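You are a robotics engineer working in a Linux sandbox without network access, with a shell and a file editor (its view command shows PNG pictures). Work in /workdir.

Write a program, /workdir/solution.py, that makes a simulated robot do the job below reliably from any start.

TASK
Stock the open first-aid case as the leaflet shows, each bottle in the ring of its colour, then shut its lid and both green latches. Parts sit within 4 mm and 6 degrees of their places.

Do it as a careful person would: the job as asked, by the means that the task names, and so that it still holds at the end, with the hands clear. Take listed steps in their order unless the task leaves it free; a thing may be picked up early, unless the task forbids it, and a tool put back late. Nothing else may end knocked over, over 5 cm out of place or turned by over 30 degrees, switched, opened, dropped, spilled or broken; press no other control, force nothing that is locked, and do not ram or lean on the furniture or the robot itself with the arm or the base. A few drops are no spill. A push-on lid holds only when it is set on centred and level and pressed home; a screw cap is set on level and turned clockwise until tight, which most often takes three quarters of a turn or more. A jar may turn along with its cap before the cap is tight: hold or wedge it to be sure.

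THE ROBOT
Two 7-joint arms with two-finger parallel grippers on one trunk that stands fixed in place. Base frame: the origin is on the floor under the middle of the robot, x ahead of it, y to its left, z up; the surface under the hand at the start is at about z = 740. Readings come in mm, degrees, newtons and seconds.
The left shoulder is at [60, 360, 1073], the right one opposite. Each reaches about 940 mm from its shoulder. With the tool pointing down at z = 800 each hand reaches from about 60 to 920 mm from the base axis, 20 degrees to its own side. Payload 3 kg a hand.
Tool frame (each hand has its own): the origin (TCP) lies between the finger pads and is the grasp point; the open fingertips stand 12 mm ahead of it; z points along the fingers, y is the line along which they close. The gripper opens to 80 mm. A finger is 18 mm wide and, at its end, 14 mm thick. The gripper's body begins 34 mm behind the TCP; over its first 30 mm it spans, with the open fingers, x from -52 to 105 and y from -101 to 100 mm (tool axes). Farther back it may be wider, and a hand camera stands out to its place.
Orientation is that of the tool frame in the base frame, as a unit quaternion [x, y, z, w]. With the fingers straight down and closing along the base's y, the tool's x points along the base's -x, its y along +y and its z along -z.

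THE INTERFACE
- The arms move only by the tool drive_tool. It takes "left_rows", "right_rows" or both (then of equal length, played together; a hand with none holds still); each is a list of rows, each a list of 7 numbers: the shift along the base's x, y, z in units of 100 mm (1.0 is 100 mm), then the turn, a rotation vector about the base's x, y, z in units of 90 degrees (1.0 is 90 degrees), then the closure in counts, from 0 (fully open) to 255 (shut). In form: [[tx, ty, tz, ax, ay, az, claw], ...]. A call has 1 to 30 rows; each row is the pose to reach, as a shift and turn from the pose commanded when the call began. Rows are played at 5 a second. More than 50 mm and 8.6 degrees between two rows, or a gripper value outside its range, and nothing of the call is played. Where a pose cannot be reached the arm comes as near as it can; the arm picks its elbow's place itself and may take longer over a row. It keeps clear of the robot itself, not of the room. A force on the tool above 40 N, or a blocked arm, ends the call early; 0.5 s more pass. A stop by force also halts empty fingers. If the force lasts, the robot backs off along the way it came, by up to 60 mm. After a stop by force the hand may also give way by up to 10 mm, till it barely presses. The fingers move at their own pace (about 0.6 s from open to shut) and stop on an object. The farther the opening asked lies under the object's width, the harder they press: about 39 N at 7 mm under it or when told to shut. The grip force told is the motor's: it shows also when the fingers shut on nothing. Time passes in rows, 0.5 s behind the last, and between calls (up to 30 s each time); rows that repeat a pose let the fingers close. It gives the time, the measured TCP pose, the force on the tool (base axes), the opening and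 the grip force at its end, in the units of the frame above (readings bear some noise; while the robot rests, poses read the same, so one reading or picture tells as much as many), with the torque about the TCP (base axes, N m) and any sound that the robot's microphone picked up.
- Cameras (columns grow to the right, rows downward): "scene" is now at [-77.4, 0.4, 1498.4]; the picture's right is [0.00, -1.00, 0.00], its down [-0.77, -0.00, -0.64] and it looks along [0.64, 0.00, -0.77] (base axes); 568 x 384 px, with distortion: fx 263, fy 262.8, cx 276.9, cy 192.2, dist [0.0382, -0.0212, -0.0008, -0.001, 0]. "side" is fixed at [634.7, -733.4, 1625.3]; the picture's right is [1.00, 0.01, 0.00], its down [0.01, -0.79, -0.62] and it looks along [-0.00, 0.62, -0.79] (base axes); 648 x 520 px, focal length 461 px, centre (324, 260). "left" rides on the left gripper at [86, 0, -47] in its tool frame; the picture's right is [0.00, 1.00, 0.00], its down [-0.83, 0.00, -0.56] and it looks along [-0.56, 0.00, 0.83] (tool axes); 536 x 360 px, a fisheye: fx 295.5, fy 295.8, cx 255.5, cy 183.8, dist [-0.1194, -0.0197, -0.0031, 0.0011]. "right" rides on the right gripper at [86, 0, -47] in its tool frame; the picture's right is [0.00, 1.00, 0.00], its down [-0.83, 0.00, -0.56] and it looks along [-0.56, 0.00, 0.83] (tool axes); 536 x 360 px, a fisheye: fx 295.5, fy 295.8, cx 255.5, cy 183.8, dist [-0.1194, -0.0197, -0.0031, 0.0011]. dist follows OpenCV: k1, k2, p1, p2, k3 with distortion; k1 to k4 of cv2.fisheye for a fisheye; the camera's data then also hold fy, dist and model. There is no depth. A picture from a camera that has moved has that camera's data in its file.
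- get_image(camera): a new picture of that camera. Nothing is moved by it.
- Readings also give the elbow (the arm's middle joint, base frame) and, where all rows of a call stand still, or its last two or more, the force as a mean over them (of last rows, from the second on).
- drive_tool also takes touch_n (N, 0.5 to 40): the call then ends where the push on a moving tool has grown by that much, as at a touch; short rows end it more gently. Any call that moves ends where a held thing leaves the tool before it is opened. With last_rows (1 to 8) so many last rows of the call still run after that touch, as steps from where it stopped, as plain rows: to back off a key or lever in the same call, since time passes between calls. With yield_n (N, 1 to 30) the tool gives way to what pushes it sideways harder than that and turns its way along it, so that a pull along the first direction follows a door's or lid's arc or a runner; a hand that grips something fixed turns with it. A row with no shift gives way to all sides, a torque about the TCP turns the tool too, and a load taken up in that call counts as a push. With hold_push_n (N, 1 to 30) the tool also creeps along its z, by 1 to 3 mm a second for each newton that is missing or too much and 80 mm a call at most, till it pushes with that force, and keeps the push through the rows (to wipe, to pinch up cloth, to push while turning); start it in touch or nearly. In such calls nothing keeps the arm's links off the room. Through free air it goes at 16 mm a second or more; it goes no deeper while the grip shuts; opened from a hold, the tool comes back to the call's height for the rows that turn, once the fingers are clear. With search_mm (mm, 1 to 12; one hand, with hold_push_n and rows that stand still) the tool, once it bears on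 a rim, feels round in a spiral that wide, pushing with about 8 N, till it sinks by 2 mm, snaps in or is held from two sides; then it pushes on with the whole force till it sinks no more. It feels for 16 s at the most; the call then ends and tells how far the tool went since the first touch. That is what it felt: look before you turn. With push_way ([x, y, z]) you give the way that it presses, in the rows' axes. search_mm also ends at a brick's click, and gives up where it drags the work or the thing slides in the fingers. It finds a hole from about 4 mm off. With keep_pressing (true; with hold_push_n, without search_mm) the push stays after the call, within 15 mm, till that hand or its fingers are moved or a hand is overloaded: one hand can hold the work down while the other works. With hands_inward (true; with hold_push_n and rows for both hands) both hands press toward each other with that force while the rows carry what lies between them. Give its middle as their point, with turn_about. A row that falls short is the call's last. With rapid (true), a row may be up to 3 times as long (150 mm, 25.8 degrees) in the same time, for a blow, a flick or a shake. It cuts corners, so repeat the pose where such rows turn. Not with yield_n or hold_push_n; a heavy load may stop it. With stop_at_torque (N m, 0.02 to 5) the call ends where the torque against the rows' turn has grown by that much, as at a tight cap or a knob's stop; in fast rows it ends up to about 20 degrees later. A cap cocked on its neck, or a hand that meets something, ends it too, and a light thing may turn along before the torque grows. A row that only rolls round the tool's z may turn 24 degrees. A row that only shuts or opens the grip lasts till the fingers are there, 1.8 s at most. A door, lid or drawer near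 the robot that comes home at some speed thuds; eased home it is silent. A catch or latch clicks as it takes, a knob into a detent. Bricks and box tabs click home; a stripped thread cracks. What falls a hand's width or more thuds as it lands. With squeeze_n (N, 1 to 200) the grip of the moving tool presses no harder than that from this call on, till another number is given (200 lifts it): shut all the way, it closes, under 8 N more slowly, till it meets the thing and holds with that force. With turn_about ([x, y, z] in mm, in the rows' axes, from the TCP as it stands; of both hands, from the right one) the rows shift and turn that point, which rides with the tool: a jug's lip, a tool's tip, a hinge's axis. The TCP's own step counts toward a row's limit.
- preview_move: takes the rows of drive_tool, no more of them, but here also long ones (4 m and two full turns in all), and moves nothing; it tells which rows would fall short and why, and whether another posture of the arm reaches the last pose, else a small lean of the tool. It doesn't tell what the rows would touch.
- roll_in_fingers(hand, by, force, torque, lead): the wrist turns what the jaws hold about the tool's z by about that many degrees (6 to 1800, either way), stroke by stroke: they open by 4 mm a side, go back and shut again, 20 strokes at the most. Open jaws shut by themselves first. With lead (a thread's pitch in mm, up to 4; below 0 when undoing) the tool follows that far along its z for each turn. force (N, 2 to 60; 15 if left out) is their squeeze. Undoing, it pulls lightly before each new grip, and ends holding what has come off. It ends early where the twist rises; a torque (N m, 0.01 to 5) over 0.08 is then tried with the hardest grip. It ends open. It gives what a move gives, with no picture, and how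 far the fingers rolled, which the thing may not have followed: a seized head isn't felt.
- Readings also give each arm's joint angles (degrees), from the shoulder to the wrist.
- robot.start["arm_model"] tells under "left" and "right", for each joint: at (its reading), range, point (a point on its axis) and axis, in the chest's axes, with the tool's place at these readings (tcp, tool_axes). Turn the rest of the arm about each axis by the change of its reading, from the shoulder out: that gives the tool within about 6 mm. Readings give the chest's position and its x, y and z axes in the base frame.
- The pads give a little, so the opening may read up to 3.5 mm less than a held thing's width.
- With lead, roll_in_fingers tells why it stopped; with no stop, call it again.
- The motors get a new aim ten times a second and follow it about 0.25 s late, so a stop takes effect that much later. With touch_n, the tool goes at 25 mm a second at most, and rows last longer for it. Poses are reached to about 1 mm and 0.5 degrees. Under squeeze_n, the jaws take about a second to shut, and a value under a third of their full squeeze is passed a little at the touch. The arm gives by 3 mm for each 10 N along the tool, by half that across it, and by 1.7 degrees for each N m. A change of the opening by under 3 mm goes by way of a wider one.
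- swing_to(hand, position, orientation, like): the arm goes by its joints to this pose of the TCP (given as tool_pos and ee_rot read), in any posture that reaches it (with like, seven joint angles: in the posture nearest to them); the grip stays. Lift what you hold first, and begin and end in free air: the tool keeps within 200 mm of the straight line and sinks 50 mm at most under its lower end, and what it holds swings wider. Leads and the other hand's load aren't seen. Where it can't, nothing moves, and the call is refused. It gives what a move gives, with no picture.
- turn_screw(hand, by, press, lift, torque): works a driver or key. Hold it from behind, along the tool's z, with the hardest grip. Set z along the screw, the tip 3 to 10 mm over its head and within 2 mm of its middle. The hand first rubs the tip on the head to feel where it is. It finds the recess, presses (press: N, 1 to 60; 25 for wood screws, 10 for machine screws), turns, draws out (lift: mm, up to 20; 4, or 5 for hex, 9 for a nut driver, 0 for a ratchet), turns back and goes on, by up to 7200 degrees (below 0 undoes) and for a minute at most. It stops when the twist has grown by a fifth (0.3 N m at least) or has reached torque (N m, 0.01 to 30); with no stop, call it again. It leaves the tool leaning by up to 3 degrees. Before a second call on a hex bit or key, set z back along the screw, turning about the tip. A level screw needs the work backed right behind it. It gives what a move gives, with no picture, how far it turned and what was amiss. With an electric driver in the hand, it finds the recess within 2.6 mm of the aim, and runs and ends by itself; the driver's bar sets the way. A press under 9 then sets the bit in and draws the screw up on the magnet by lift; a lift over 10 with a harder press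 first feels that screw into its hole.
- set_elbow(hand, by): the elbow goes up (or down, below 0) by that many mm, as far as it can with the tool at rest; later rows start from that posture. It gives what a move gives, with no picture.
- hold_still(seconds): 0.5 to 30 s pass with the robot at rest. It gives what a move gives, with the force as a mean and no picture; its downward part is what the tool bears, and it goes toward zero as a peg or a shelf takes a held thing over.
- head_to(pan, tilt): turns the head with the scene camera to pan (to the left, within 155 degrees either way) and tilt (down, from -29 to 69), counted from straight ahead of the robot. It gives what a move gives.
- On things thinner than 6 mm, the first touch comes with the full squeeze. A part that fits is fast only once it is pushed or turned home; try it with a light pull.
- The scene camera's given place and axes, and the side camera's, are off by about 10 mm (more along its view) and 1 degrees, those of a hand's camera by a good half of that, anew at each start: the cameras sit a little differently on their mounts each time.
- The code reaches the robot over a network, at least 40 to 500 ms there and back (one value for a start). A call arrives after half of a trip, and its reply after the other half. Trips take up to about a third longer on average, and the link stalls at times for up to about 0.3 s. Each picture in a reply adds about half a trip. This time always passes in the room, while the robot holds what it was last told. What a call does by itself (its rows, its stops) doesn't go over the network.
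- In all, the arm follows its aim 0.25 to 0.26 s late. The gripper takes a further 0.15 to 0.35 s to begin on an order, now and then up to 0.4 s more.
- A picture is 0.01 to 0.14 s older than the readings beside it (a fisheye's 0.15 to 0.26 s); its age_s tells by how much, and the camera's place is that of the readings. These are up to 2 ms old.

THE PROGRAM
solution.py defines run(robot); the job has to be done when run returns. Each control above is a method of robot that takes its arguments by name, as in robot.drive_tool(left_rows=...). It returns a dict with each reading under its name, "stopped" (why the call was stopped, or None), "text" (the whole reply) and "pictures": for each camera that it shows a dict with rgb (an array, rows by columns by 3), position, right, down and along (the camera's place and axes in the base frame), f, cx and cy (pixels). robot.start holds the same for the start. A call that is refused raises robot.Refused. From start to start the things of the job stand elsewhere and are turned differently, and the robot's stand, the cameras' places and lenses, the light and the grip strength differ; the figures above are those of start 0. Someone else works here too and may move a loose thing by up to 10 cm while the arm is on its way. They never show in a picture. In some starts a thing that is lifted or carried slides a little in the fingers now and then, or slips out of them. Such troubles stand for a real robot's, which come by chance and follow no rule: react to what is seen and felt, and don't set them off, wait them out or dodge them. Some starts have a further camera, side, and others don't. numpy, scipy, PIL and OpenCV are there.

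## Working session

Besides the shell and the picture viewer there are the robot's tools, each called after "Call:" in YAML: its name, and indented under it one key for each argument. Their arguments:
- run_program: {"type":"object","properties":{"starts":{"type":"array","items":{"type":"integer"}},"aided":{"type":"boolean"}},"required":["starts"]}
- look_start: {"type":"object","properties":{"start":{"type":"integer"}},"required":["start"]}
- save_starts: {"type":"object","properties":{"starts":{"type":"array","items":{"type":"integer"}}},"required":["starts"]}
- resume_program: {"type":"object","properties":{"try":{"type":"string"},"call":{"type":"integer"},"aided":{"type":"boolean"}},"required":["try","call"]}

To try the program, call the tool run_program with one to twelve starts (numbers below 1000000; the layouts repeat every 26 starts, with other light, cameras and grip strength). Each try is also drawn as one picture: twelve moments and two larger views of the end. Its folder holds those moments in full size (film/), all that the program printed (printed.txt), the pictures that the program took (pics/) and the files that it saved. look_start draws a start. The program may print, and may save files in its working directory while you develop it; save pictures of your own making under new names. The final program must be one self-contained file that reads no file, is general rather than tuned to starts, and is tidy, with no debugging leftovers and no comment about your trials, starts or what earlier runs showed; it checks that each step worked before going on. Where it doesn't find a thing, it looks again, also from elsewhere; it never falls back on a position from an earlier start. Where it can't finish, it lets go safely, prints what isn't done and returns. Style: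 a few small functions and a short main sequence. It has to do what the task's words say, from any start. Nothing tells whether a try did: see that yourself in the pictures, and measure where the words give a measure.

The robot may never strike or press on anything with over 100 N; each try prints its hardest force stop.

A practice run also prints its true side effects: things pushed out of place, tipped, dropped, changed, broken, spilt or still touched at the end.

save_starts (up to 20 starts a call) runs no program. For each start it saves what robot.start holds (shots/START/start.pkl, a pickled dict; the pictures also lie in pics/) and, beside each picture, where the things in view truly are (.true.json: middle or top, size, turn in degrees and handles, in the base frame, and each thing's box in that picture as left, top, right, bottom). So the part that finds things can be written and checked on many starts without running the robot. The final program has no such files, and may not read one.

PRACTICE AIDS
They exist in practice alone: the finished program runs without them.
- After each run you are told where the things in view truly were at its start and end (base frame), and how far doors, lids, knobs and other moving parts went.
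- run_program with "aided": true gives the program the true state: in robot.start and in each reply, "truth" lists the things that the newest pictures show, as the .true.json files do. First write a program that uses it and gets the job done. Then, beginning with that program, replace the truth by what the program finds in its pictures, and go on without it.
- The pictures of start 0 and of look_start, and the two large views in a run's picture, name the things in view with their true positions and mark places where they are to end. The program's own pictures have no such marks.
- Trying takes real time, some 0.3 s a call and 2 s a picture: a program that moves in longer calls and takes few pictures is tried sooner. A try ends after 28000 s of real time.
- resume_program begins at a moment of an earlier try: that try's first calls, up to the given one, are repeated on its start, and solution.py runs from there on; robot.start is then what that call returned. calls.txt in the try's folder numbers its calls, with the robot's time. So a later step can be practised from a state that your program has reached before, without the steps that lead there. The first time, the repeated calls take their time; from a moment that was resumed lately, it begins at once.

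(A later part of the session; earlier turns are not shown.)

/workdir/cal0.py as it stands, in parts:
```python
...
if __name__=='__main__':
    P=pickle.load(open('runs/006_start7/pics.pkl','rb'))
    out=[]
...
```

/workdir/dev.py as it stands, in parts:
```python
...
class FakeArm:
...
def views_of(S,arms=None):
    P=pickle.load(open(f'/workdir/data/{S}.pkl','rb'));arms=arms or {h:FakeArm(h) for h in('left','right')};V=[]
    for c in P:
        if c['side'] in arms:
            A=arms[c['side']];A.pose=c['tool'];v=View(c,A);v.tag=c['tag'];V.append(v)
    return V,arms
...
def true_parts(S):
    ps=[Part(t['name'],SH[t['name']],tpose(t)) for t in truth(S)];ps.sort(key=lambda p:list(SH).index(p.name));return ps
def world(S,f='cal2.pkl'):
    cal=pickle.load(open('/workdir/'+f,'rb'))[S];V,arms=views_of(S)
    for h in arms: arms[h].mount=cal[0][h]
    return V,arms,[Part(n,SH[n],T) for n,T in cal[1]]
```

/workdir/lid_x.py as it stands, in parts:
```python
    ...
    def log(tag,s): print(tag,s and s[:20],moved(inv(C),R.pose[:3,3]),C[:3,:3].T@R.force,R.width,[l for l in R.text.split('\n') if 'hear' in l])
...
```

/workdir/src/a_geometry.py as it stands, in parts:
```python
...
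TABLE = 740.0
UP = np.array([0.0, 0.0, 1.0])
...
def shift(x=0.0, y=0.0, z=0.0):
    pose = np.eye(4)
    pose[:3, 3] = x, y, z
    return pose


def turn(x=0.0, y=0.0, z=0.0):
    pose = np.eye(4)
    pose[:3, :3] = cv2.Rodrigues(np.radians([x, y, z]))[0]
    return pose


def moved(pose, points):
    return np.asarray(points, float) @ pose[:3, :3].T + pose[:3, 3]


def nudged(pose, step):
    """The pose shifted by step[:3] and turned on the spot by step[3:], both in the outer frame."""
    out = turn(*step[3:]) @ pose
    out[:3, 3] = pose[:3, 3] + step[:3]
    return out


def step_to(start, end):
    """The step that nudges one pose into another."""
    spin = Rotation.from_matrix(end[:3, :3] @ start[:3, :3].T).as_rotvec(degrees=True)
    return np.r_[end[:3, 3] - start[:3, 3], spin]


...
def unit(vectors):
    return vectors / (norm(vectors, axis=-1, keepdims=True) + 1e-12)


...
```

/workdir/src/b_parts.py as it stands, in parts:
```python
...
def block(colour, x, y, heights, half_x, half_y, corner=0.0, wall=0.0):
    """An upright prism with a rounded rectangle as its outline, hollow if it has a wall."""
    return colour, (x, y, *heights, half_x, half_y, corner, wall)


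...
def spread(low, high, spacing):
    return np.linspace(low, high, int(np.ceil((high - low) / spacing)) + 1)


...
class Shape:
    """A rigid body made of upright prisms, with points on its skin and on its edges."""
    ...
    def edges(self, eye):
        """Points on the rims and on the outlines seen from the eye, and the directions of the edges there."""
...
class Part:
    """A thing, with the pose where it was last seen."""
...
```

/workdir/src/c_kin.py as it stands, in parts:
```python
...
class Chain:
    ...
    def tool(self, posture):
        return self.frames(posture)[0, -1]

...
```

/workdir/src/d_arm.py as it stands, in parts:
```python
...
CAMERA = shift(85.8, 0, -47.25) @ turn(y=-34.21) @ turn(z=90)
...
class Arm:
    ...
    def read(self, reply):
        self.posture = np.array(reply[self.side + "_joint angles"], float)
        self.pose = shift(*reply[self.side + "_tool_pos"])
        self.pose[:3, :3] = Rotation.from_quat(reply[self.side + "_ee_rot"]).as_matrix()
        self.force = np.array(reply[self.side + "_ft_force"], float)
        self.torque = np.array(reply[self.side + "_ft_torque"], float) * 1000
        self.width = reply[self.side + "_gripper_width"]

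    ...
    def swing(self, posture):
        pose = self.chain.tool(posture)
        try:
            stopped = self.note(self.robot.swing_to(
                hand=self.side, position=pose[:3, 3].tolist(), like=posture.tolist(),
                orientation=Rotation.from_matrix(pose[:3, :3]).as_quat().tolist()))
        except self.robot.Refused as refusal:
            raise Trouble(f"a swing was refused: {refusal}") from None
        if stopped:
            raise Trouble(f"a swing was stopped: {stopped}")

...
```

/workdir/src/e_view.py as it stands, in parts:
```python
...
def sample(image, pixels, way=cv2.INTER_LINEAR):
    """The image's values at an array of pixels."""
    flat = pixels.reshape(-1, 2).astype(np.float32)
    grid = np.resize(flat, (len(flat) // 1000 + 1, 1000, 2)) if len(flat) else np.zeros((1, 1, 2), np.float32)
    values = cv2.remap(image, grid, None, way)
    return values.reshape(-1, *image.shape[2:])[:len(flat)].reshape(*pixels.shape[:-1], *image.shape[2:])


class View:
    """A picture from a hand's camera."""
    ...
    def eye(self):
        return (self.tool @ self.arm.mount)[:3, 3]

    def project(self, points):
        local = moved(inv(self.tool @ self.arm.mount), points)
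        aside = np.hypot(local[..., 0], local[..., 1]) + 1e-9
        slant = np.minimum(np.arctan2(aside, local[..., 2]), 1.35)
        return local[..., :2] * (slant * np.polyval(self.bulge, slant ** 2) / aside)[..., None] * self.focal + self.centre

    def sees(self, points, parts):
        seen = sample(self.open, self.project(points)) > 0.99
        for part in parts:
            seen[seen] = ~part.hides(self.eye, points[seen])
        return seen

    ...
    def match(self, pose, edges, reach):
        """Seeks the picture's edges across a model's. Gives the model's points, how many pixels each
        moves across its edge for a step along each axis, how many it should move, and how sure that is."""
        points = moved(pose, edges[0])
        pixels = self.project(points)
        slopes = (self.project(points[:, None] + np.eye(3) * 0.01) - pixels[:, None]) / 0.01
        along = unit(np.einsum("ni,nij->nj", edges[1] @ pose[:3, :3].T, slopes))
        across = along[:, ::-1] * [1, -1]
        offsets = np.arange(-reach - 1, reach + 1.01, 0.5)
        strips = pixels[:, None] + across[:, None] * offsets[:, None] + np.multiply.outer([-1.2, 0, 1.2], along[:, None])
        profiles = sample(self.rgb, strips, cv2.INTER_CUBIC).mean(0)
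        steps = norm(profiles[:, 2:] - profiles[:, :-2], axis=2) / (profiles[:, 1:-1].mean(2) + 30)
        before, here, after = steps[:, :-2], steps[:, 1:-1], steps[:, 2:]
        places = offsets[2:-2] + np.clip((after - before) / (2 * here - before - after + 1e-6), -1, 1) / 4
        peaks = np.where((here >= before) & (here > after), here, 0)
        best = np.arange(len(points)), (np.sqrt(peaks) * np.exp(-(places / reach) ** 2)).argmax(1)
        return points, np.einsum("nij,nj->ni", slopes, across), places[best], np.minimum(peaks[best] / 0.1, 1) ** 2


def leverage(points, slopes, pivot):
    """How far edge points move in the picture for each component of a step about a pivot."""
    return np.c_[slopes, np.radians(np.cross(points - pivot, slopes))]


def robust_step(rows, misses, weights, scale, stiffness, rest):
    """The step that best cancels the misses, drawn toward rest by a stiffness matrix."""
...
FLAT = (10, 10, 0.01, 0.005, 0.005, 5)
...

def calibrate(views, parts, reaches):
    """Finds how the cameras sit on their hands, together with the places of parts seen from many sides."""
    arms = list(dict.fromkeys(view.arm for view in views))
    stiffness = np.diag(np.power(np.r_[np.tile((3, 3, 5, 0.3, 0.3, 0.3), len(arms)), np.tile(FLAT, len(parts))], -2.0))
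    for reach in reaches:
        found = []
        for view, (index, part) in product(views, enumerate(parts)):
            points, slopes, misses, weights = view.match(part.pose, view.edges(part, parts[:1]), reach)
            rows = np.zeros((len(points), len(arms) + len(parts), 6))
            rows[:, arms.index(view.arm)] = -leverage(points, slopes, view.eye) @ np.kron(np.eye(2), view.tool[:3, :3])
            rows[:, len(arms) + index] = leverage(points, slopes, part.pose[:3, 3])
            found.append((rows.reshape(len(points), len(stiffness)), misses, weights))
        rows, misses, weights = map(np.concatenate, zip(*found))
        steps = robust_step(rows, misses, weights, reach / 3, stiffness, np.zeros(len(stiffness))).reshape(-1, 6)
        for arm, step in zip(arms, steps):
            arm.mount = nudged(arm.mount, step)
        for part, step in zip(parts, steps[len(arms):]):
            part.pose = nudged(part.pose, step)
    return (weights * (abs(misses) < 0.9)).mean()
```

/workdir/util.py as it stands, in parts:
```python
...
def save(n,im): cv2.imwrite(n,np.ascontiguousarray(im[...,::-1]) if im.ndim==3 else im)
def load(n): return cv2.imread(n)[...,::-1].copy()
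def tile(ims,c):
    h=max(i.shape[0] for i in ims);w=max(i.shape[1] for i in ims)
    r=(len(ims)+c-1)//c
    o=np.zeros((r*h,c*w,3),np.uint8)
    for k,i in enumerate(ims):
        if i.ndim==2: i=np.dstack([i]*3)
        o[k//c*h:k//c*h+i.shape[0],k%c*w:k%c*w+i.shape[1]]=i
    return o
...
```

View /workdir/v/t.png

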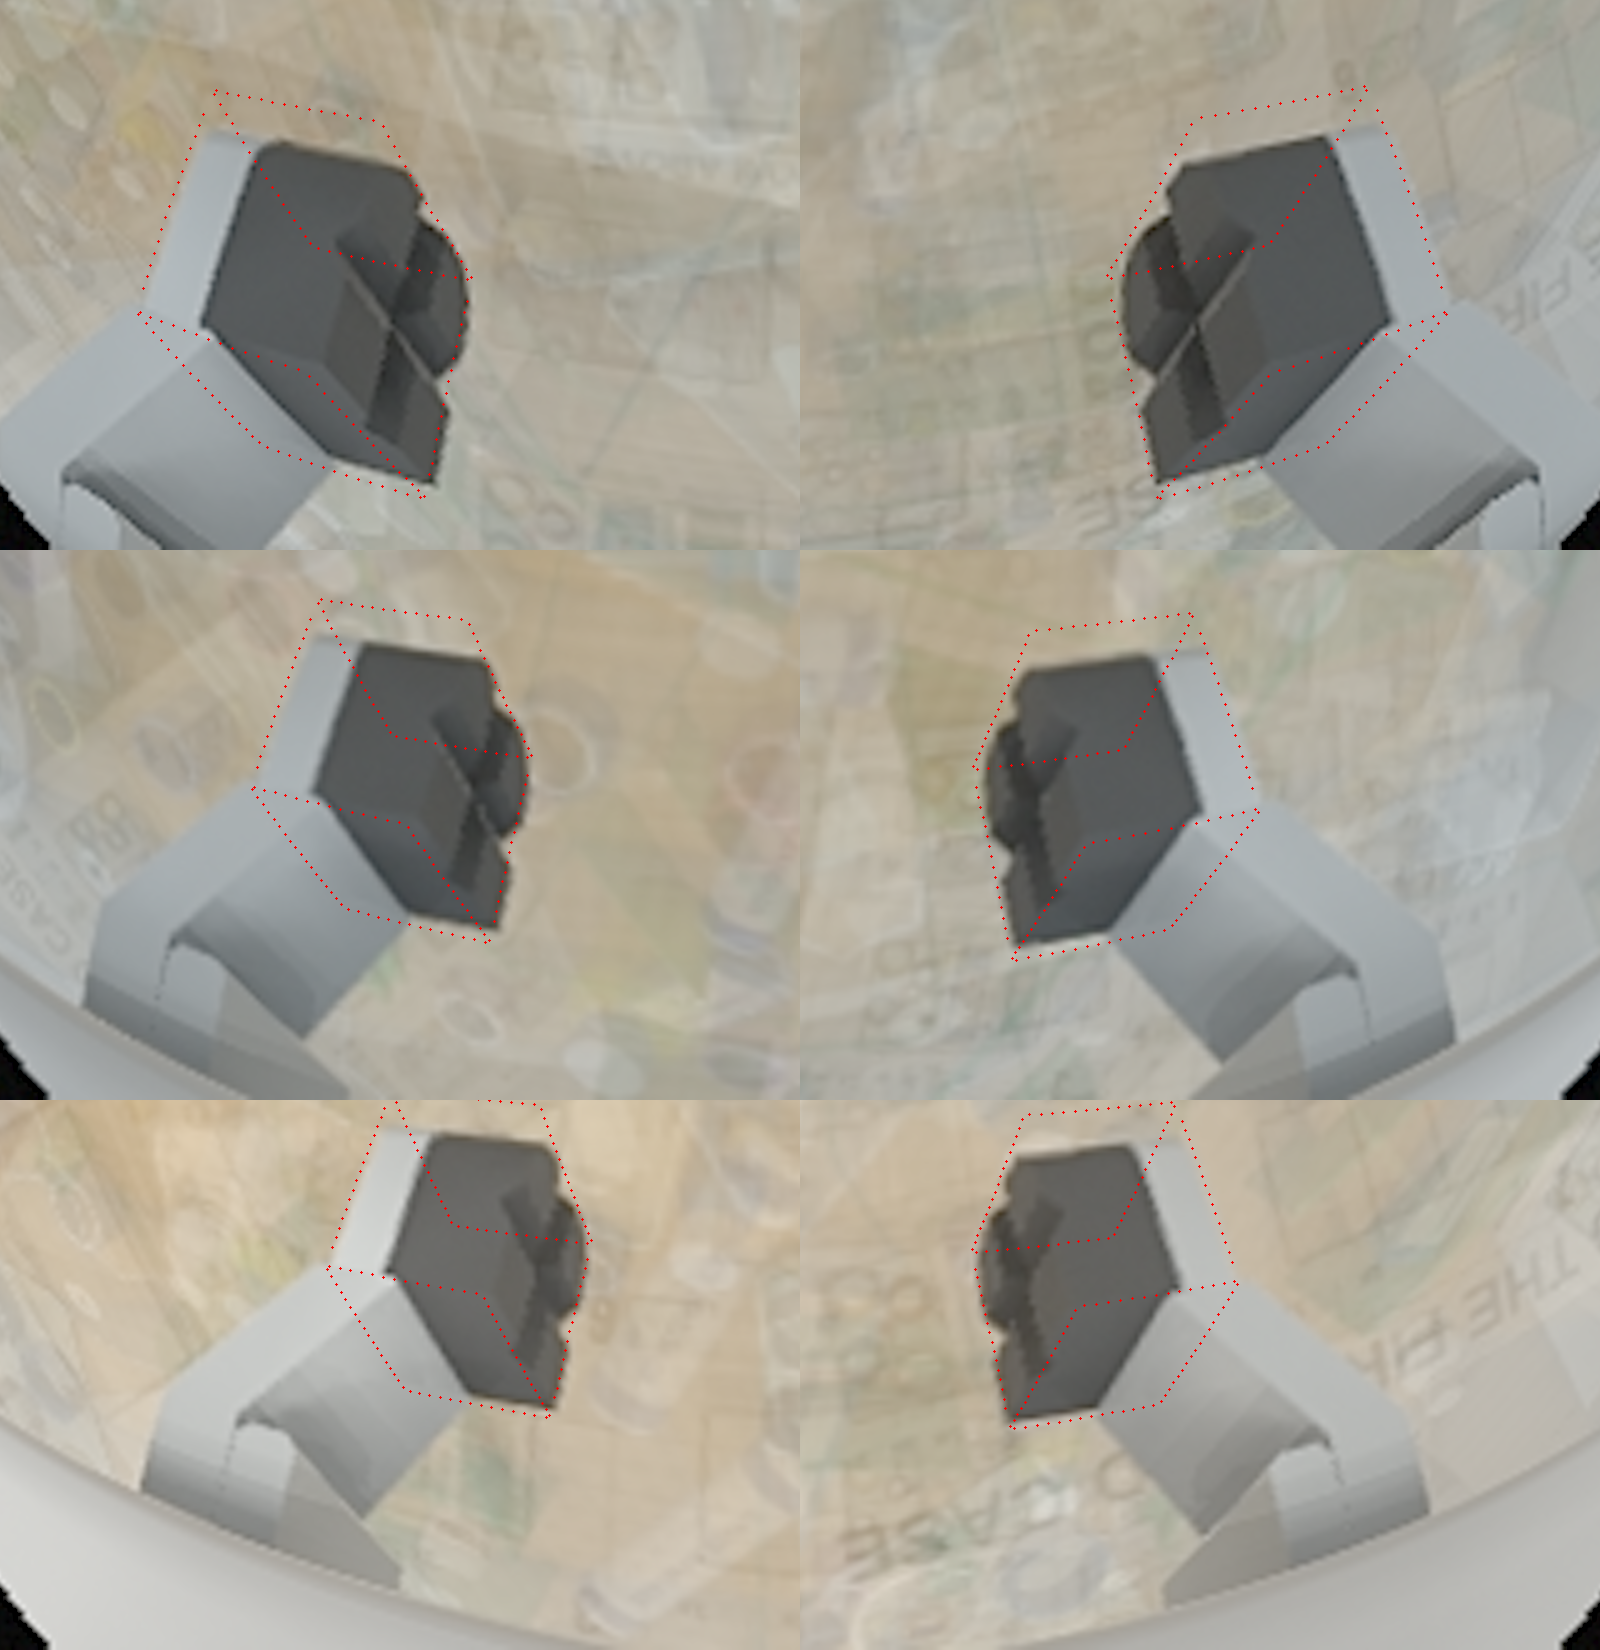

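```bash
cd /workdir && cat > t.py <<'EOF'
from dev import *
def pads(p): return Shape(*[block('dark',(p[0]+p[1])/2,s*(p[2]+p[3])/2,(p[4],p[5]),(p[1]-p[0])/2,(p[3]-p[2])/2) for s in SIDES],spacing=1.3)
def fit(V,p):
    p=np.array(p,float)
    for reach in (4,3,2,2,1.5,1.5):
        sh=pads(p);J=[];E=[];W=[]
        for v in V:
            v.open=v.usable;F=Part('f',sh,v.tool);e=v.edges(F,[]);P,g,m,w=v.match(F.pose,e,reach);g=g@v.tool[:3,:3];q=e[0]
            a=(q[:,0]-p[0])/(p[1]-p[0]);b=(abs(q[:,1])-p[2])/(p[3]-p[2]);c=(q[:,2]-p[4])/(p[5]-p[4]);s=np.sign(q[:,1])
            J.append(np.c_[g[:,0]*(1-a),g[:,0]*a,g[:,1]*s*(1-b),g[:,1]*s*b,g[:,2]*(1-c),g[:,2]*c]);E.append(m);W.append(w)
        J,E,W=map(np.concatenate,(J,E,W));p+=robust_step(J,E,W,reach/3,np.diag([1e9,1e9,1,1,1,1.]),np.zeros(6))
    return p,np.median(abs(E[W>.5])),(W*(abs(E)<.9)).mean()
p0=[-8.7,8.7,40,50.4,-6.7,9.5]
P=pickle.load(open('s7.pkl','rb'));P0=pickle.load(open('runs/006_start7/pics.pkl','rb'))
for h in ('left','right'):
    A=FakeArm(h);V=[]
    for c,c0 in zip([c for c in P if c['side']==h][:12],[c for c in P0 if c['side']==h]):
        A.pose=shift(*c0['p']);v=View(c0,A);V.append(v)
    T=lambda c:np.r_[np.c_[np.transpose([c['right'],c['down'],c['along']]),c['position']],[[0,0,0,1]]]
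    A.mount=CAMERA@inv(T(c0))@T(c);print(step_to(CAMERA,A.mount),fit(V,p0))
R=[]
for S in range(27):
    V,arms,ps=world(S)
    for h in arms: R.append(fit([v for v in V if v.arm.side==h][:4],p0)[0])
print(np.mean(R,0),np.std(R,0))
EOF
python t.py
```

```text
[-13.09   0.56  13.71  -0.44  -0.05   0.06] (array([-8.7 ,  8.7 , 40.06, 49.63, -5.24, 10.04]), np.float64(0.39333152025938034), np.float32(0.7765317))
[-6.69 -1.    5.33  0.07  0.07  0.58] (array([-8.7 ,  8.7 , 39.39, 51.05, -6.37, 11.08]), np.float64(0.4604121707379818), np.float32(0.39137283))
[-8.7   8.7  39.33 48.71 -6.13  8.59] [0.   0.   0.35 0.94 0.26 0.47]
```

```bash
cd /workdir && cat > t.py <<'EOF'
from dev import *
def edges(ends):
    E=np.array(ends,float).reshape(-1,2,3);E=np.r_[E,E*[1,-1,1]]
    return np.vstack([np.linspace(a,b,10) for a,b in E]),np.repeat(unit(E[:,1]-E[:,0]),10,0)
def mk(p): return [(8.6,42,p[0]),(8.6,48.5,p[1]),(8.6,p[2],-4.5),(8.6,p[3],7),(-8.6,41,p[4]),(-8.6,45.5,p[5])]
def fit(V,p):
    p=np.array(p,float)
    for reach in (6,4,3,2,2,1.5):
        J=[];E=[];W=[];e=edges(mk(p));D=[(edges(mk(p+d))[0]-e[0]) for d in np.eye(6)]
        for v in V:
            P,g,m,w=v.match(v.tool,e,reach);g=g@v.tool[:3,:3]
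            J.append(np.stack([(g*d).sum(1) for d in D],1));E.append(m);W.append(w)
        J,E,W=map(np.concatenate,(J,E,W));p+=robust_step(J,E,W,reach/3,np.eye(6),np.zeros(6))
    return p,np.median(abs(E[W>.5])).round(2),(W*(abs(E)<.9)).mean().round(2)
p0=[9.5,9.5,50.3,50.3,-6.2,-6.2]
P=pickle.load(open('s7.pkl','rb'));P0=pickle.load(open('runs/006_start7/pics.pkl','rb'))
for h in ('left','right'):
    A=FakeArm(h);V=[]
    for c,c0 in zip([c for c in P if c['side']==h],[c for c in P0 if c['side']==h]):
        A.pose=shift(*c0['p']);v=View(c0,A);V.append(v)
    T=lambda c:np.r_[np.c_[np.transpose([c['right'],c['down'],c['along']]),c['position']],[[0,0,0,1]]]
    A.mount=CAMERA@inv(T(c0))@T(c);print(len(V),step_to(CAMERA,A.mount),fit(V,p0))
    ps=world(7)[2];print(calibrate(V,ps,(4,3,3,2,2,2,2,1.5,1.5,1.5,1.5,1.5)));print(step_to(CAMERA,A.mount),fit(V,p0))
R=[];M=[]
for S in range(27):
    V,arms,ps=world(S)
    for h in arms: R.append(fit([v for v in V if v.arm.side==h],p0)[0]);M.append(np.kron(np.eye(2),CAMERA[:3,:3].T)@step_to(CAMERA,arms[h].mount))
print(np.mean(R,0),np.std(R,0));print(np.mean(M,0),np.std(M,0))
EOF
python t.py
```

```text
53 [-13.09   0.56  13.71  -0.44  -0.05   0.06] (array([10.06, 10.05, 49.66, 49.58, -5.23, -5.4 ]), np.float64(0.16), np.float32(0.98))
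0.79551476
[-13.34   0.64  13.56  -0.44  -0.     0.05] (array([ 9.83,  9.81, 49.47, 49.42, -5.4 , -5.56]), np.float64(0.25), np.float32(0.98))
16 [-6.69 -1.    5.33  0.07  0.07  0.58] (array([11.16, 11.21, 48.74, 51.17, -4.07, -4.1 ]), np.float64(0.35), np.float32(0.76))
0.742367
[-7.83 -1.55  3.92 -0.02  0.3   0.65] (array([ 9.35,  9.41, 48.84, 48.74, -5.53, -5.58]), np.float64(0.18), np.float32(0.9))
[ 8.4   8.46 48.93 48.78 -6.09 -6.21] [0.38 0.38 0.56 0.57 0.28 0.28]
[0.3  1.99 0.56 0.09 0.08 0.07] [2.96 3.34 7.26 0.29 0.42 0.38]
```

```bash
cd /workdir && python - <<'EOF'
s=open('src/e_view.py').read()
i=s.index('def calibrate')
s=s[:i]+'''def pad_edges():
    """Points on the sharp edges of the open finger pads, and their directions, in the tool frame."""
    ends = np.array([[(8.6, 42, 10), (8.6, 48.5, 10)], [(8.6, 49.6, -4.5), (8.6, 49.5, 7)],
                     [(-8.6, 41, -5.3), (-8.6, 45.5, -5.45)]])
    ends = np.r_[ends, ends * [1, -1, 1]]
    return np.vstack([np.linspace(*pair, 10) for pair in ends]), np.repeat(unit(ends[:, 1] - ends[:, 0]), 10, axis=0)


def calibrate(views, parts, reaches):
    """Finds how the cameras sit on their hands, together with the places of parts seen from many sides.
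    Gives the share of the edges that were found."""
    arms = list(dict.fromkeys(view.arm for view in views))
    stiffness = np.diag(np.power(np.r_[np.tile((3, 3, 5, 0.3, 0.3, 0.3), len(arms)), np.tile(FLAT, len(parts))], -2.0))
    for reach in reaches:
        found = []
        for view in views:
            matches = [view.match(part.pose, view.edges(part, parts[:1]), reach) for part in parts]
            if reach <= 5:
                matches.append(view.match(view.tool, pad_edges(), 2 * reach))
            for index, (points, slopes, misses, weights) in enumerate(matches):
                rows = np.zeros((len(points), len(arms) + len(parts), 6))
                rows[:, arms.index(view.arm)] = -leverage(points, slopes, view.eye) @ np.kron(np.eye(2), view.tool[:3, :3])
                if index < len(parts):
                    rows[:, len(arms) + index] = leverage(points, slopes, parts[index].pose[:3, 3])
                found.append((rows.reshape(len(points), len(stiffness)), misses, weights))
        rows, misses, weights = map(np.concatenate, zip(*found))
        steps = robust_step(rows, misses, weights, reach / 3, stiffness, np.zeros(len(stiffness))).reshape(-1, 6)
        for arm, step in zip(arms, steps):
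            arm.mount = nudged(arm.mount, step)
        for part, step in zip(parts, steps[len(arms):]):
            part.pose = nudged(part.pose, step)
    return (weights * (abs(misses) < 0.9)).mean()


'''
open('src/e_view.py','w').write(s)
EOF
cat > t.py <<'EOF'
from dev import *
out={};M=[]
for S in range(27):
    t0=time.time();V,arms=views_of(S);ps=true_parts(S);T=[p.pose for p in ps];ps[0].pose=nudged(T[0],[4,-3,0,0,0,2])
    sup=calibrate([v for v in V if v.tag=='case'],ps[:1],(12,10,8,6,6,5,4,3,2,2,1.5))
    m1=[step_to(CAMERA,a.mount) for a in arms.values()];e1=step_to(T[0],ps[0].pose)[[0,1,5]]
    sup2=calibrate(V,ps,(4,3,2,1.5))
    m2=[step_to(CAMERA,a.mount) for a in arms.values()];M+=[np.kron(np.eye(2),CAMERA[:3,:3].T)@m for m in m2]
    E=np.array([step_to(a,p.pose) for a,p in zip(T,ps)])
    print(S,round(sup,2),round(sup2,2),e1,E[0][[0,1,5]],E[:,:2].mean(0),abs(E[:,:2]).max().round(1),*[b-a for a,b in zip(m1,m2)],flush=True)
    out[S]=({h:a.mount for h,a in arms.items()},[(p.name,p.pose) for p in ps])
pickle.dump(out,open('cal2.pkl','wb'));print(np.mean(M,0),np.std(M,0))
EOF
python t.py | tail -15
```

```text
13 0.68 0.74 [-0.1   0.15  0.18] [0.05 0.15 0.28] [-0.2  -0.09] 1.1 [ 3.78 -3.33 -0.73 -0.36 -0.45 -0.25] [ 0.02 -0.04  0.08  0.08 -0.04 -0.09]
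14 0.51 0.59 [ 0.34  0.05 -0.03] [ 0.48 -0.09 -0.48] [0.34 0.46] 2.2 [ 2.11  2.24 -0.79  0.12 -0.28  0.48] [ 3.23  3.66 -0.69  0.27 -0.45  0.51]
15 0.66 0.74 [-0.53 -0.44  0.71] [-0.54 -0.49 -0.12] [-0.6   0.13] 2.1 [ 3.63  3.94 -0.72  0.17 -0.46  0.84] [ 0.04  1.24 -0.83 -0.3   0.02  0.78]
16 0.67 0.76 [ 1.06  0.46 -0.41] [0.9  0.24 0.01] [ 0.47 -0.56] 2.0 [ 3.68  1.96 -1.55  0.53 -0.39 -0.29] [ 3.49 -3.15 -0.71 -0.16 -0.44 -0.42]
17 0.56 0.68 [ 0.15 -0.37  0.25] [-0.06 -0.19  0.22] [-0.43 -0.34] 2.7 [ 4.6   1.77 -1.33  0.21 -0.51  0.08] [ 3.08 -2.1  -0.46 -0.23 -0.37 -0.08]
18 0.6 0.67 [-0.02  0.42 -0.32] [-0.06  0.23 -0.16] [ 0.01 -0.34] 1.9 [ 3.65 -2.7  -1.49 -0.29 -0.41 -0.16] [ 3.02 -2.45 -0.36 -0.22 -0.37 -0.25]
19 0.68 0.75 [-0.27  1.13 -0.02] [-0.23  1.09 -0.17] [0.09 0.21] 2.2 [ 0.    0.26 -0.02 -0.03 -0.01  0.13] [ 6.75  1.13 -1.63  0.12 -0.72  0.17]
20 0.61 0.72 [-0.56  0.09  1.16] [-0.42 -0.17  0.43] [-0.65 -0.08] 1.9 [ 2.49 -1.11 -1.55 -0.61 -0.25  0.63] [ 3.96  4.14 -0.95  0.19 -0.46  0.79]
21 0.69 0.77 [ 0.65 -0.4   0.51] [ 0.48 -0.47 -0.1 ] [-0.24 -0.47] 1.5 [ 3.83  3.75 -0.69  0.18 -0.49  0.67] [ 2.96 -1.17 -1.03 -0.41 -0.36  0.44]
22 0.63 0.77 [-0.59  0.59 -0.7 ] [-0.3   0.44 -0.33] [0.26 0.13] 1.6 [ 3.99  2.7  -1.61  0.56 -0.39 -0.23] [ 3.81 -2.93 -0.45 -0.2  -0.48 -0.37]
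23 0.62 0.71 [ 0.32  0.93 -0.71] [-0.    0.77 -0.47] [0.31 0.1 ] 1.5 [ 3.9   2.56 -1.49  0.49 -0.35 -0.07] [ 3.88 -2.71 -0.37 -0.24 -0.44 -0.29]
24 0.58 0.65 [-0.39  0.73 -0.14] [-0.6   0.6   0.05] [-0.07 -0.36] 3.3 [ 2.85 -2.38 -2.23 -0.22 -0.21 -0.19] [ 2.61 -2.1  -0.68 -0.14 -0.26 -0.26]
25 0.58 0.69 [-0.59 -0.49 -0.12] [-0.39 -0.54  0.36] [-0.53 -0.92] 2.4 [ 3.77  2.23 -1.01  0.56 -0.47 -0.26] [ 3.85  2.1  -1.32  0.63 -0.42 -0.38]
26 0.56 0.67 [-0.21 -0.44 -0.09] [ 0.02 -0.04 -0.32] [-0.03  0.01] 1.2 [ 2.9   2.83 -1.16  0.28 -0.29  0.33] [ 6.44  0.36 -1.29 -0.   -0.72  0.11]
[ 0.06  0.67  0.59 -0.08  0.11  0.07] [3.1  3.48 7.44 0.31 0.42 0.38]
```

```bash
cd /workdir && python - <<'EOF'
s=open('src/e_view.py').read()
i=s.index('def pad_edges');j=s.index('def calibrate')
s=s[:i]+'''def pad_edges(outward=0.0):
    """Points on or beside the sharp edges of the open finger pads, and their directions, in the tool frame."""
    ends = np.array([[(8.6, 42, 10), (8.6, 48.5, 10)], [(8.6, 49.6, -4.5), (8.6, 49.5, 7)],
                     [(-8.6, 41, -5.3), (-8.6, 45.5, -5.45)]]) + np.array([[UP], [(0, 1, 0)], [-UP]]) * outward
    ends = np.r_[ends, ends * [1, -1, 1]]
    return np.vstack([np.linspace(*pair, 10) for pair in ends]), np.repeat(unit(ends[:, 1] - ends[:, 0]), 10, axis=0)


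def find_pads(views):
    """Shifts the camera on its hand till the dark finger pads fall where its pictures show them."""
    view, light = views[0], np.log(np.mean([view.rgb for view in views], axis=(0, 3)) + 10)
    steps = np.array(list(product(spread(-14, 14, 0.8), spread(-14, 14, 0.8), spread(-28, 28, 2)))) @ CAMERA[:3, :3].T
    inside, outside = (sample(light, view.project(moved(view.tool, pad_edges(way)[0][::3] - steps[:, None])))
                       for way in (-0.7, 0.7))
    view.arm.mount = shift(*steps[np.minimum(outside - inside, 0.6).sum(1).argmax()]) @ view.arm.mount


'''+s[j:]
s=s.replace('''            if reach <= 5:
                matches.append(view.match(view.tool, pad_edges(), 2 * reach))
''','''            matches.append(view.match(view.tool, pad_edges(), 4))
''')
open('src/e_view.py','w').write(s)
s=open('t.py').read()
s=s.replace("    sup=calibrate([v for v in V if v.tag=='case'],ps[:1],(12,10,8,6,6,5,4,3,2,2,1.5))","    [find_pads([v for v in V if v.arm is a]) for a in arms.values()];sup=calibrate(V,ps[:1],(8,6,5,4,3,2,2,1.5))")
open('t.py','w').write(s)
EOF
python t.py
```

```text
0 0.78 0.76 [ 0.18 -0.28 -0.23] [ 0.15 -0.29 -0.31] [ 0.11 -0.02] 1.3 [-0.09  0.3   0.01 -0.01  0.02  0.15] [-0.04  0.12  0.02  0.    0.    0.04]
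1 0.67 0.68 [0.05 0.46 0.13] [-0.02  0.53  0.07] [0.04 0.24] 1.7 [-0.05  0.16  0.02 -0.02 -0.    0.08] [-0.04  0.03  0.05 -0.03 -0.01  0.02]
2 0.76 0.75 [-0.55 -0.52 -0.2 ] [-0.55 -0.54 -0.25] [ 0.03 -0.06] 1.1 [-0.11  0.13  0.03  0.01  0.01  0.06] [-0.03  0.12 -0.01  0.01 -0.    0.04]
3 0.71 0.7 [ 0.52 -0.08  0.15] [ 0.49 -0.08  0.11] [ 0.04 -0.13] 1.6 [-0.07  0.14 -0.    0.    0.02  0.07] [-0.11  0.05  0.08  0.   -0.    0.  ]
4 0.72 0.7 [ 0.48  0.59 -0.22] [ 0.46  0.6  -0.28] [0.15 0.32] 1.5 [-0.12  0.15 -0.05 -0.02  0.04  0.08] [-0.12  0.14  0.12  0.02  0.01  0.04]
5 0.76 0.76 [0.29 0.76 0.25] [0.32 0.77 0.25] [0.12 0.15] 1.2 [-0.11  0.01 -0.02  0.01  0.02 -0.01] [-0.08  0.1   0.04  0.03  0.    0.01]
6 0.7 0.7 [ 0.5  -0.    0.19] [ 0.59 -0.03  0.18] [ 0.21 -0.14] 2.3 [-0.02  0.02  0.02  0.   -0.01 -0.  ] [ 0.01  0.11  0.12  0.04 -0.06  0.03]
7 0.82 0.79 [0.06 0.07 0.28] [0.06 0.05 0.24] [-0.15 -0.2 ] 1.5 [ 0.01  0.1   0.01 -0.   -0.01  0.05] [-0.02  0.12 -0.04  0.03  0.02  0.03]
8 0.8 0.79 [-0.3   0.4   0.33] [-0.34  0.41  0.28] [0.51 0.09] 1.4 [-0.07  0.13  0.01 -0.    0.02  0.06] [-0.12  0.11  0.05  0.01  0.02  0.04]
9 0.7 0.69 [-0.96  0.15 -0.12] [-0.9   0.13 -0.13] [-0.39 -0.2 ] 2.2 [ 0.05  0.09  0.07  0.03 -0.07  0.03] [ 0.    0.02 -0.02  0.02 -0.   -0.01]
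10 0.68 0.69 [-0.39 -0.39 -0.46] [-0.36 -0.39 -0.52] [-0.11 -0.42] 1.6 [-0.05  0.14 -0.04  0.01  0.01  0.06] [ 0.02  0.07  0.08 -0.03 -0.06  0.05]
11 0.73 0.73 [0.54 0.7  0.33] [0.58 0.69 0.29] [-0.02 -0.17] 1.5 [-0.07  0.11 -0.01  0.    0.    0.06] [-0.05  0.1   0.02  0.01  0.    0.03]
12 0.79 0.77 [-0.11  0.1  -0.47] [-0.17  0.12 -0.5 ] [ 0.31 -0.65] 1.6 [-0.1   0.05 -0.01 -0.    0.03  0.02] [-0.08  0.05 -0.   -0.01  0.02  0.02]
13 0.75 0.74 [0.06 0.17 0.29] [0.07 0.17 0.29] [-0.24  0.01] 1.6 [-0.04  0.03  0.02  0.02 -0.   -0.01] [-0.03  0.08 -0.01  0.01 -0.    0.02]
14 0.56 0.61 [ 0.71 -0.02 -0.6 ] [ 0.72 -0.11 -0.52] [0.38 0.16] 1.5 [ 1.74 -1.6  -0.64 -0.14 -0.2  -0.19] [-0.05 -0.04  0.09  0.03 -0.   -0.04]
15 0.73 0.74 [-0.53 -0.44 -0.06] [-0.53 -0.47 -0.13] [-0.57 -0.14] 2.1 [-0.01  0.18  0.04 -0.   -0.03  0.09] [-0.01  0.05  0.06 -0.   -0.02  0.02]
16 0.79 0.76 [0.84 0.24 0.02] [0.88 0.24 0.02] [ 0.34 -0.4 ] 1.4 [-0.07 -0.01 -0.02  0.02  0.02 -0.02] [-0.03  0.11  0.01  0.   -0.    0.05]
17 0.66 0.69 [-0.07 -0.24  0.26] [-0.04 -0.26  0.21] [-0.22 -0.18] 1.3 [-0.05  0.11 -0.01  0.04  0.02  0.04] [-0.11  0.15  0.    0.    0.03  0.06]
18 0.65 0.68 [-0.12  0.1  -0.09] [-0.07  0.13 -0.16] [-0.11 -0.17] 1.2 [ 0.    0.1   0.02 -0.   -0.02  0.05] [-0.    0.16  0.22 -0.07 -0.07  0.11]
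19 0.74 0.75 [-0.27  1.07 -0.16] [-0.22  1.06 -0.17] [0.19 0.18] 1.4 [ 0.    0.07 -0.    0.01 -0.01  0.02] [-0.03 -0.07  0.17 -0.04 -0.06 -0.02]
20 0.73 0.73 [-0.42 -0.24  0.46] [-0.43 -0.23  0.42] [-0.32 -0.1 ] 1.3 [-0.03  0.13 -0.04 -0.03 -0.02  0.09] [ 0.01  0.06 -0.04  0.   -0.    0.01]
21 0.8 0.78 [ 0.46 -0.48 -0.09] [ 0.47 -0.46 -0.1 ] [ 0.07 -0.44] 1.2 [ 0.03  0.02 -0.04  0.   -0.01 -0.  ] [-0.02  0.08 -0.04 -0.    0.01  0.03]
22 0.79 0.77 [-0.3   0.42 -0.32] [-0.3   0.42 -0.32] [0.11 0.32] 1.9 [-0.06  0.01 -0.05  0.03  0.02 -0.02] [-0.1   0.09 -0.02  0.01  0.03  0.03]
23 0.69 0.71 [-0.03  0.72 -0.33] [-0.    0.74 -0.45] [0.1  0.28] 1.4 [-0.02  0.24  0.03 -0.03 -0.02  0.13] [-0.07  0.2   0.09 -0.04 -0.02  0.11]
24 0.62 0.65 [-0.64  0.42  0.1 ] [-0.58  0.48  0.06] [0.04 0.3 ] 1.9 [-0.01  0.1  -0.01 -0.01 -0.01  0.05] [-0.07  0.03  0.16 -0.05 -0.04  0.03]
25 0.69 0.69 [-0.46 -0.54  0.33] [-0.37 -0.52  0.36] [-0.55 -0.64] 1.6 [ 0.02 -0.    0.06  0.01 -0.04 -0.01] [-0.02 -0.03  0.05  0.04 -0.02 -0.04]
26 0.72 0.69 [ 0.2   0.   -0.22] [ 0.13  0.01 -0.31] [0.12 0.5 ] 2.1 [-0.04  0.3  -0.07  0.    0.03  0.15] [-0.05  0.11 -0.01 -0.01  0.02  0.04]
[-0.21  0.27  0.25 -0.15  0.14  0.08] [3.02 3.32 7.29 0.28 0.42 0.38]
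```

```bash
cd /workdir && cat > t.py <<'EOF'
from dev import *
V,arms=views_of(14);W=[v for v in V if v.arm.side=='left'];find_pads(W);print(step_to(CAMERA,arms['left'].mount),W[0].project(moved(W[0].tool,pad_edges()[0]))[::10].ravel())
print(step_to(CAMERA,world(14)[1]['left'].mount))
G=np.stack(np.meshgrid(np.arange(330,950,10),np.arange(-520,520,10),[TABLE]),-1).reshape(-1,3)
D={}
for S in range(27):
    V,arms,ps=world(S);line=[]
    for h,A in arms.items():
        W=[v for v in V if v.arm is A]
        ws=np.array([np.median(sample(v.rgb,v.project(G[v.sees(G,ps[:1])])),0) for v in W]);wood=np.median(ws,0)
        for p in ps:
            for v,w in zip(W,ws):
                P=moved(p.pose,p.shape.skin[::3]);N=p.shape.normals[::3]@p.pose[:3,:3].T;ok=((unit(v.eye-P)*N).sum(1)>.4)
                lid=Part('l',LID,ps[0].pose@shift(0,90,75)@turn(x=-104))
                ok[ok]=v.sees(P[ok],ps+[lid])
                c=sample(v.rgb,v.project(P[ok]));col=p.shape.colours[::3][ok]
                for k in set(col): D.setdefault((p.name,k),[]).append((S,h,c[col==k][::5 if p is ps[0] else 1],wood,w))
        for v,w in zip(W,ws): D.setdefault(('table','wood'),[]).append((S,h,sample(v.rgb,v.project(G[v.sees(G,ps)]))[::10],wood,w))
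        cw=np.percentile(np.vstack([d[2] for d in D[('first-aid case','white')] if d[:2]==(S,h)]),70,axis=0)
        line+=[wood.round(),(cw/wood).round(2),(ws[:,1].max()/ws[:,1].min()).round(2)]
    print(S,*line)
pickle.dump(D,open('col.pkl','wb'))
EOF
python t.py
```

```text
[-0.46 -5.2  14.2   0.    0.    0.  ] [397.46 301.99 423.28 329.09 384.1  356.79 139.88 307.26 111.87 337.31 152.11 363.27]
[-5.15  0.14 16.42  0.24  0.18  0.71]
0 [114. 104.  76.] [1.58 1.85 2.7 ] 1.24 [112.  99.  71.] [1.39 1.69 2.53] 1.26
1 [115.  95.  63.] [1.34 1.67 2.59] 1.54 [121. 100.  69.] [1.25 1.6  2.39] 1.24
2 [98. 83. 60.] [1.56 1.91 2.77] 1.35 [117.  99.  69.] [1.35 1.66 2.5 ] 1.27
3 [96. 83. 60.] [1.56 1.88 2.7 ] 1.29 [107.  87.  56.] [1.4  1.72 2.66] 1.36
4 [116. 105.  76.] [1.68 1.95 2.81] 1.25 [127. 108.  75.] [1.6  1.94 2.85] 1.2
5 [94. 86. 60.] [1.67 2.   2.88] 1.25 [92. 82. 55.] [1.56 1.86 2.77] 1.29
6 [93. 79. 56.] [1.52 1.91 2.93] 1.32 [81. 70. 51.] [1.38 1.72 2.54] 1.17
7 [96. 88. 59.] [1.56 1.79 2.69] 1.48 [91. 79. 53.] [1.24 1.54 2.42] 1.3
8 [107.  92.  59.] [1.47 1.78 2.77] 1.12 [96. 79. 50.] [1.45 1.8  2.77] 1.28
9 [101.  90.  63.] [1.69 2.03 2.99] 1.34 [92. 79. 52.] [1.59 1.96 3.  ] 1.24
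10 [91. 79. 55.] [1.71 1.99 2.86] 1.38 [92. 82. 55.] [1.59 1.86 2.74] 1.29
11 [91. 79. 60.] [1.71 2.04 2.86] 1.21 [84. 69. 47.] [1.62 2.01 2.99] 1.25
12 [137. 116.  73.] [1.5  1.79 2.72] 1.42 [130. 105.  66.] [1.35 1.69 2.57] 1.31
13 [95. 84. 54.] [1.46 1.72 2.6 ] 1.35 [109.  88.  56.] [1.37 1.69 2.54] 1.25
14 [94. 80. 54.] [1.74 2.03 2.99] 1.33 [97. 79. 51.] [1.58 1.91 2.85] 1.19
15 [146. 123.  84.] [1.52 1.8  2.62] 1.14 [147. 120.  78.] [1.45 1.81 2.79] 1.3
16 [83. 73. 54.] [1.78 2.12 3.02] 1.29 [93. 77. 57.] [1.63 2.01 2.89] 1.17
17 [90. 79. 56.] [1.72 2.03 2.95] 1.16 [90. 76. 51.] [1.57 1.94 2.89] 1.3
18 [111.  99.  68.] [1.56 1.88 2.71] 1.22 [124. 109.  73.] [1.59 1.89 2.76] 1.12
19 [96. 87. 61.] [1.64 1.94 2.8 ] 1.38 [96. 77. 48.] [1.48 1.86 2.85] 1.22
20 [95. 86. 66.] [1.68 1.95 2.75] 1.44 [110.  88.  64.] [1.36 1.76 2.56] 1.39
21 [101.  90.  61.] [1.78 2.14 3.16] 1.3 [96. 82. 57.] [1.61 1.97 2.91] 1.21
22 [100.  86.  55.] [1.68 1.95 2.99] 1.34 [101.  81.  51.] [1.55 1.93 2.9 ] 1.24
23 [126. 102.  68.] [1.63 1.97 2.91] 1.34 [124. 101.  71.] [1.62 1.95 2.82] 1.25
24 [88. 83. 62.] [1.6  1.86 2.69] 1.18 [99. 93. 68.] [1.63 1.89 2.78] 1.25
25 [65. 59. 41.] [1.74 2.08 3.01] 1.25 [76. 65. 45.] [1.49 1.88 2.83] 1.21
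26 [111.  92.  61.] [1.61 1.93 2.86] 1.4 [115.  95.  63.] [1.48 1.81 2.69] 1.42
```

```bash
cd /workdir && python - <<'EOF'
s=open('src/e_view.py').read()
s=s.replace("cv2.remap(image, grid, None, way)","cv2.remap(image, grid, None, way, borderMode=cv2.BORDER_REPLICATE)")
s=s.replace("""        return points, np.einsum("nij,nj->ni", slopes, across), places[best], np.minimum(peaks[best] / 0.1, 1) ** 2
""","""        weights = np.minimum(peaks[best] / 0.1, 1) ** 2 * sample(self.usable, pixels)
        return points, np.einsum("nij,nj->ni", slopes, across), places[best], weights
""")
open('src/e_view.py','w').write(s)
EOF
cat > t.py <<'EOF'
from dev import *
D=pickle.load(open('col.pkl','rb'));ims=[]
for k,L in D.items():
    X=np.vstack([d[2]/(d[3]*[1.55,1.88,2.78]) for d in L]);l=np.log(X+.04);F=np.c_[l[:,0]-l[:,1],l[:,2]-l[:,1],l.mean(1)]
    def hist(a,b,ra,rb):
        H=np.histogram2d(-b,a,160,[[-rb[1],-rb[0]],ra])[0];im=cv2.applyColorMap((255*(H/H.max())**.4).astype(np.uint8),cv2.COLORMAP_INFERNO)[...,::-1];im=cv2.resize(im,(240,240))
        for t in np.arange(-3,3,.5):
            x=int((t-ra[0])/(ra[1]-ra[0])*240);y=int((rb[1]-t)/(rb[1]-rb[0])*240);c=(0,160,160) if t==0 else (0,70,70)
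            cv2.line(im,(x,0),(x,240),c);cv2.line(im,(0,y),(240,y),c)
        return im
    im=hist(F[:,0],F[:,1],[-1.5,1.5],[-2,1]);cv2.putText(im,k[0][:14]+' '+k[1],(3,232),0,.5,(255,255,255));ims.append(im)
    print(k,*np.percentile(F,[10,50,90],axis=0).T)
save('v/t.png',tile(ims,7))
EOF
python t.py
```

```text
('first-aid case', np.str_('white')) [-0.04  0.    0.04] [-0.04 -0.    0.04] [-0.48 -0.06  0.16]
('low divider', np.str_('green')) [-0.63 -0.36  0.18] [-0.66 -0.52 -0.41] [-1.63 -1.12 -0.76]
('tall divider', np.str_('green')) [-0.8  -0.44  0.14] [-0.69 -0.59 -0.42] [-1.73 -1.42 -0.81]
('chest syrup carton', np.str_('teal')) [-0.8  -0.38  0.07] [-0.39 -0.07  0.02] [-1.84 -1.3  -0.32]
('blue wipes pack', np.str_('blue')) [-0.33 -0.07  0.03] [-0.    0.11  0.28] [-1.08 -0.47  0.02]
('spirit bottle', np.str_('white')) [-0.02  0.05  0.14] [-0.19 -0.06  0.01] [-0.9  -0.38  0.04]
('lotion bottle', np.str_('yellow')) [0.15 0.22 0.3 ] [-2.17 -1.5  -0.34] [-1.33 -0.94 -0.53]
('lotion bottle', np.str_('white')) [-0.01  0.05  0.14] [-0.48 -0.05  0.02] [-0.56 -0.13  0.23]
('saline bottle', np.str_('blue')) [-0.54 -0.21  0.11] [-0.11  0.27  0.45] [-1.34 -0.98 -0.63]
('saline bottle', np.str_('white')) [-0.04  0.03  0.09] [-0.08 -0.    0.08] [-0.6  -0.06  0.25]
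('iodine bottle', np.str_('brown')) [0.13 0.45 0.56] [-0.69 -0.5  -0.16] [-1.82 -1.43 -0.69]
('bottle carrier', np.str_('blue')) [-0.47 -0.29 -0.1 ] [0.06 0.25 0.4 ] [-1.31 -0.84 -0.47]
('bottle carrier', np.str_('yellow')) [0.02 0.12 0.21] [-1.17 -0.69 -0.26] [-1.13 -0.67 -0.27]
('bottle carrier', np.str_('brown')) [-0.02  0.14  0.33] [-0.42 -0.16 -0.08] [-1.62 -1.14 -0.62]
('bottle carrier', np.str_('mint')) [-0.11 -0.05  0.04] [-0.17 -0.07 -0.02] [-0.55 -0.22  0.05]
('bottle carrier', np.str_('white')) [-0.09 -0.03  0.05] [-0.08 -0.03  0.02] [-0.75 -0.4   0.01]
('sleeved gauze bandage', np.str_('blue')) [-0.18 -0.09  0.01] [0.13 0.34 0.5 ] [-0.93 -0.54 -0.14]
('sleeved gauze bandage', np.str_('white')) [-0.05 -0.    0.08] [-0.05  0.05  0.15] [-0.6  -0.01  0.17]
('pink strapping roll', np.str_('pink')) [0.19 0.34 0.46] [-0.33 -0.16 -0.05] [-1.3  -0.89 -0.34]
('pink strapping roll', np.str_('white')) [0.1  0.15 0.2 ] [-0.13 -0.06 -0.02] [-1.26 -0.64 -0.24]
('blue strapping roll', np.str_('blue')) [-0.28 -0.06  0.15] [-0.13  0.17  0.34] [-1.55 -1.1  -0.42]
('blue strapping roll', np.str_('white')) [-0.02  0.04  0.1 ] [-0.06  0.02  0.1 ] [-1.24 -0.67 -0.24]
('table', 'wood') [-0.01  0.23  0.28] [-0.46 -0.39 -0.07] [-0.93 -0.6  -0.39]
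('iodine bottle', np.str_('white')) [-0.01  0.05  0.16] [-0.15 -0.03  0.03] [-0.68 -0.11  0.22]
```

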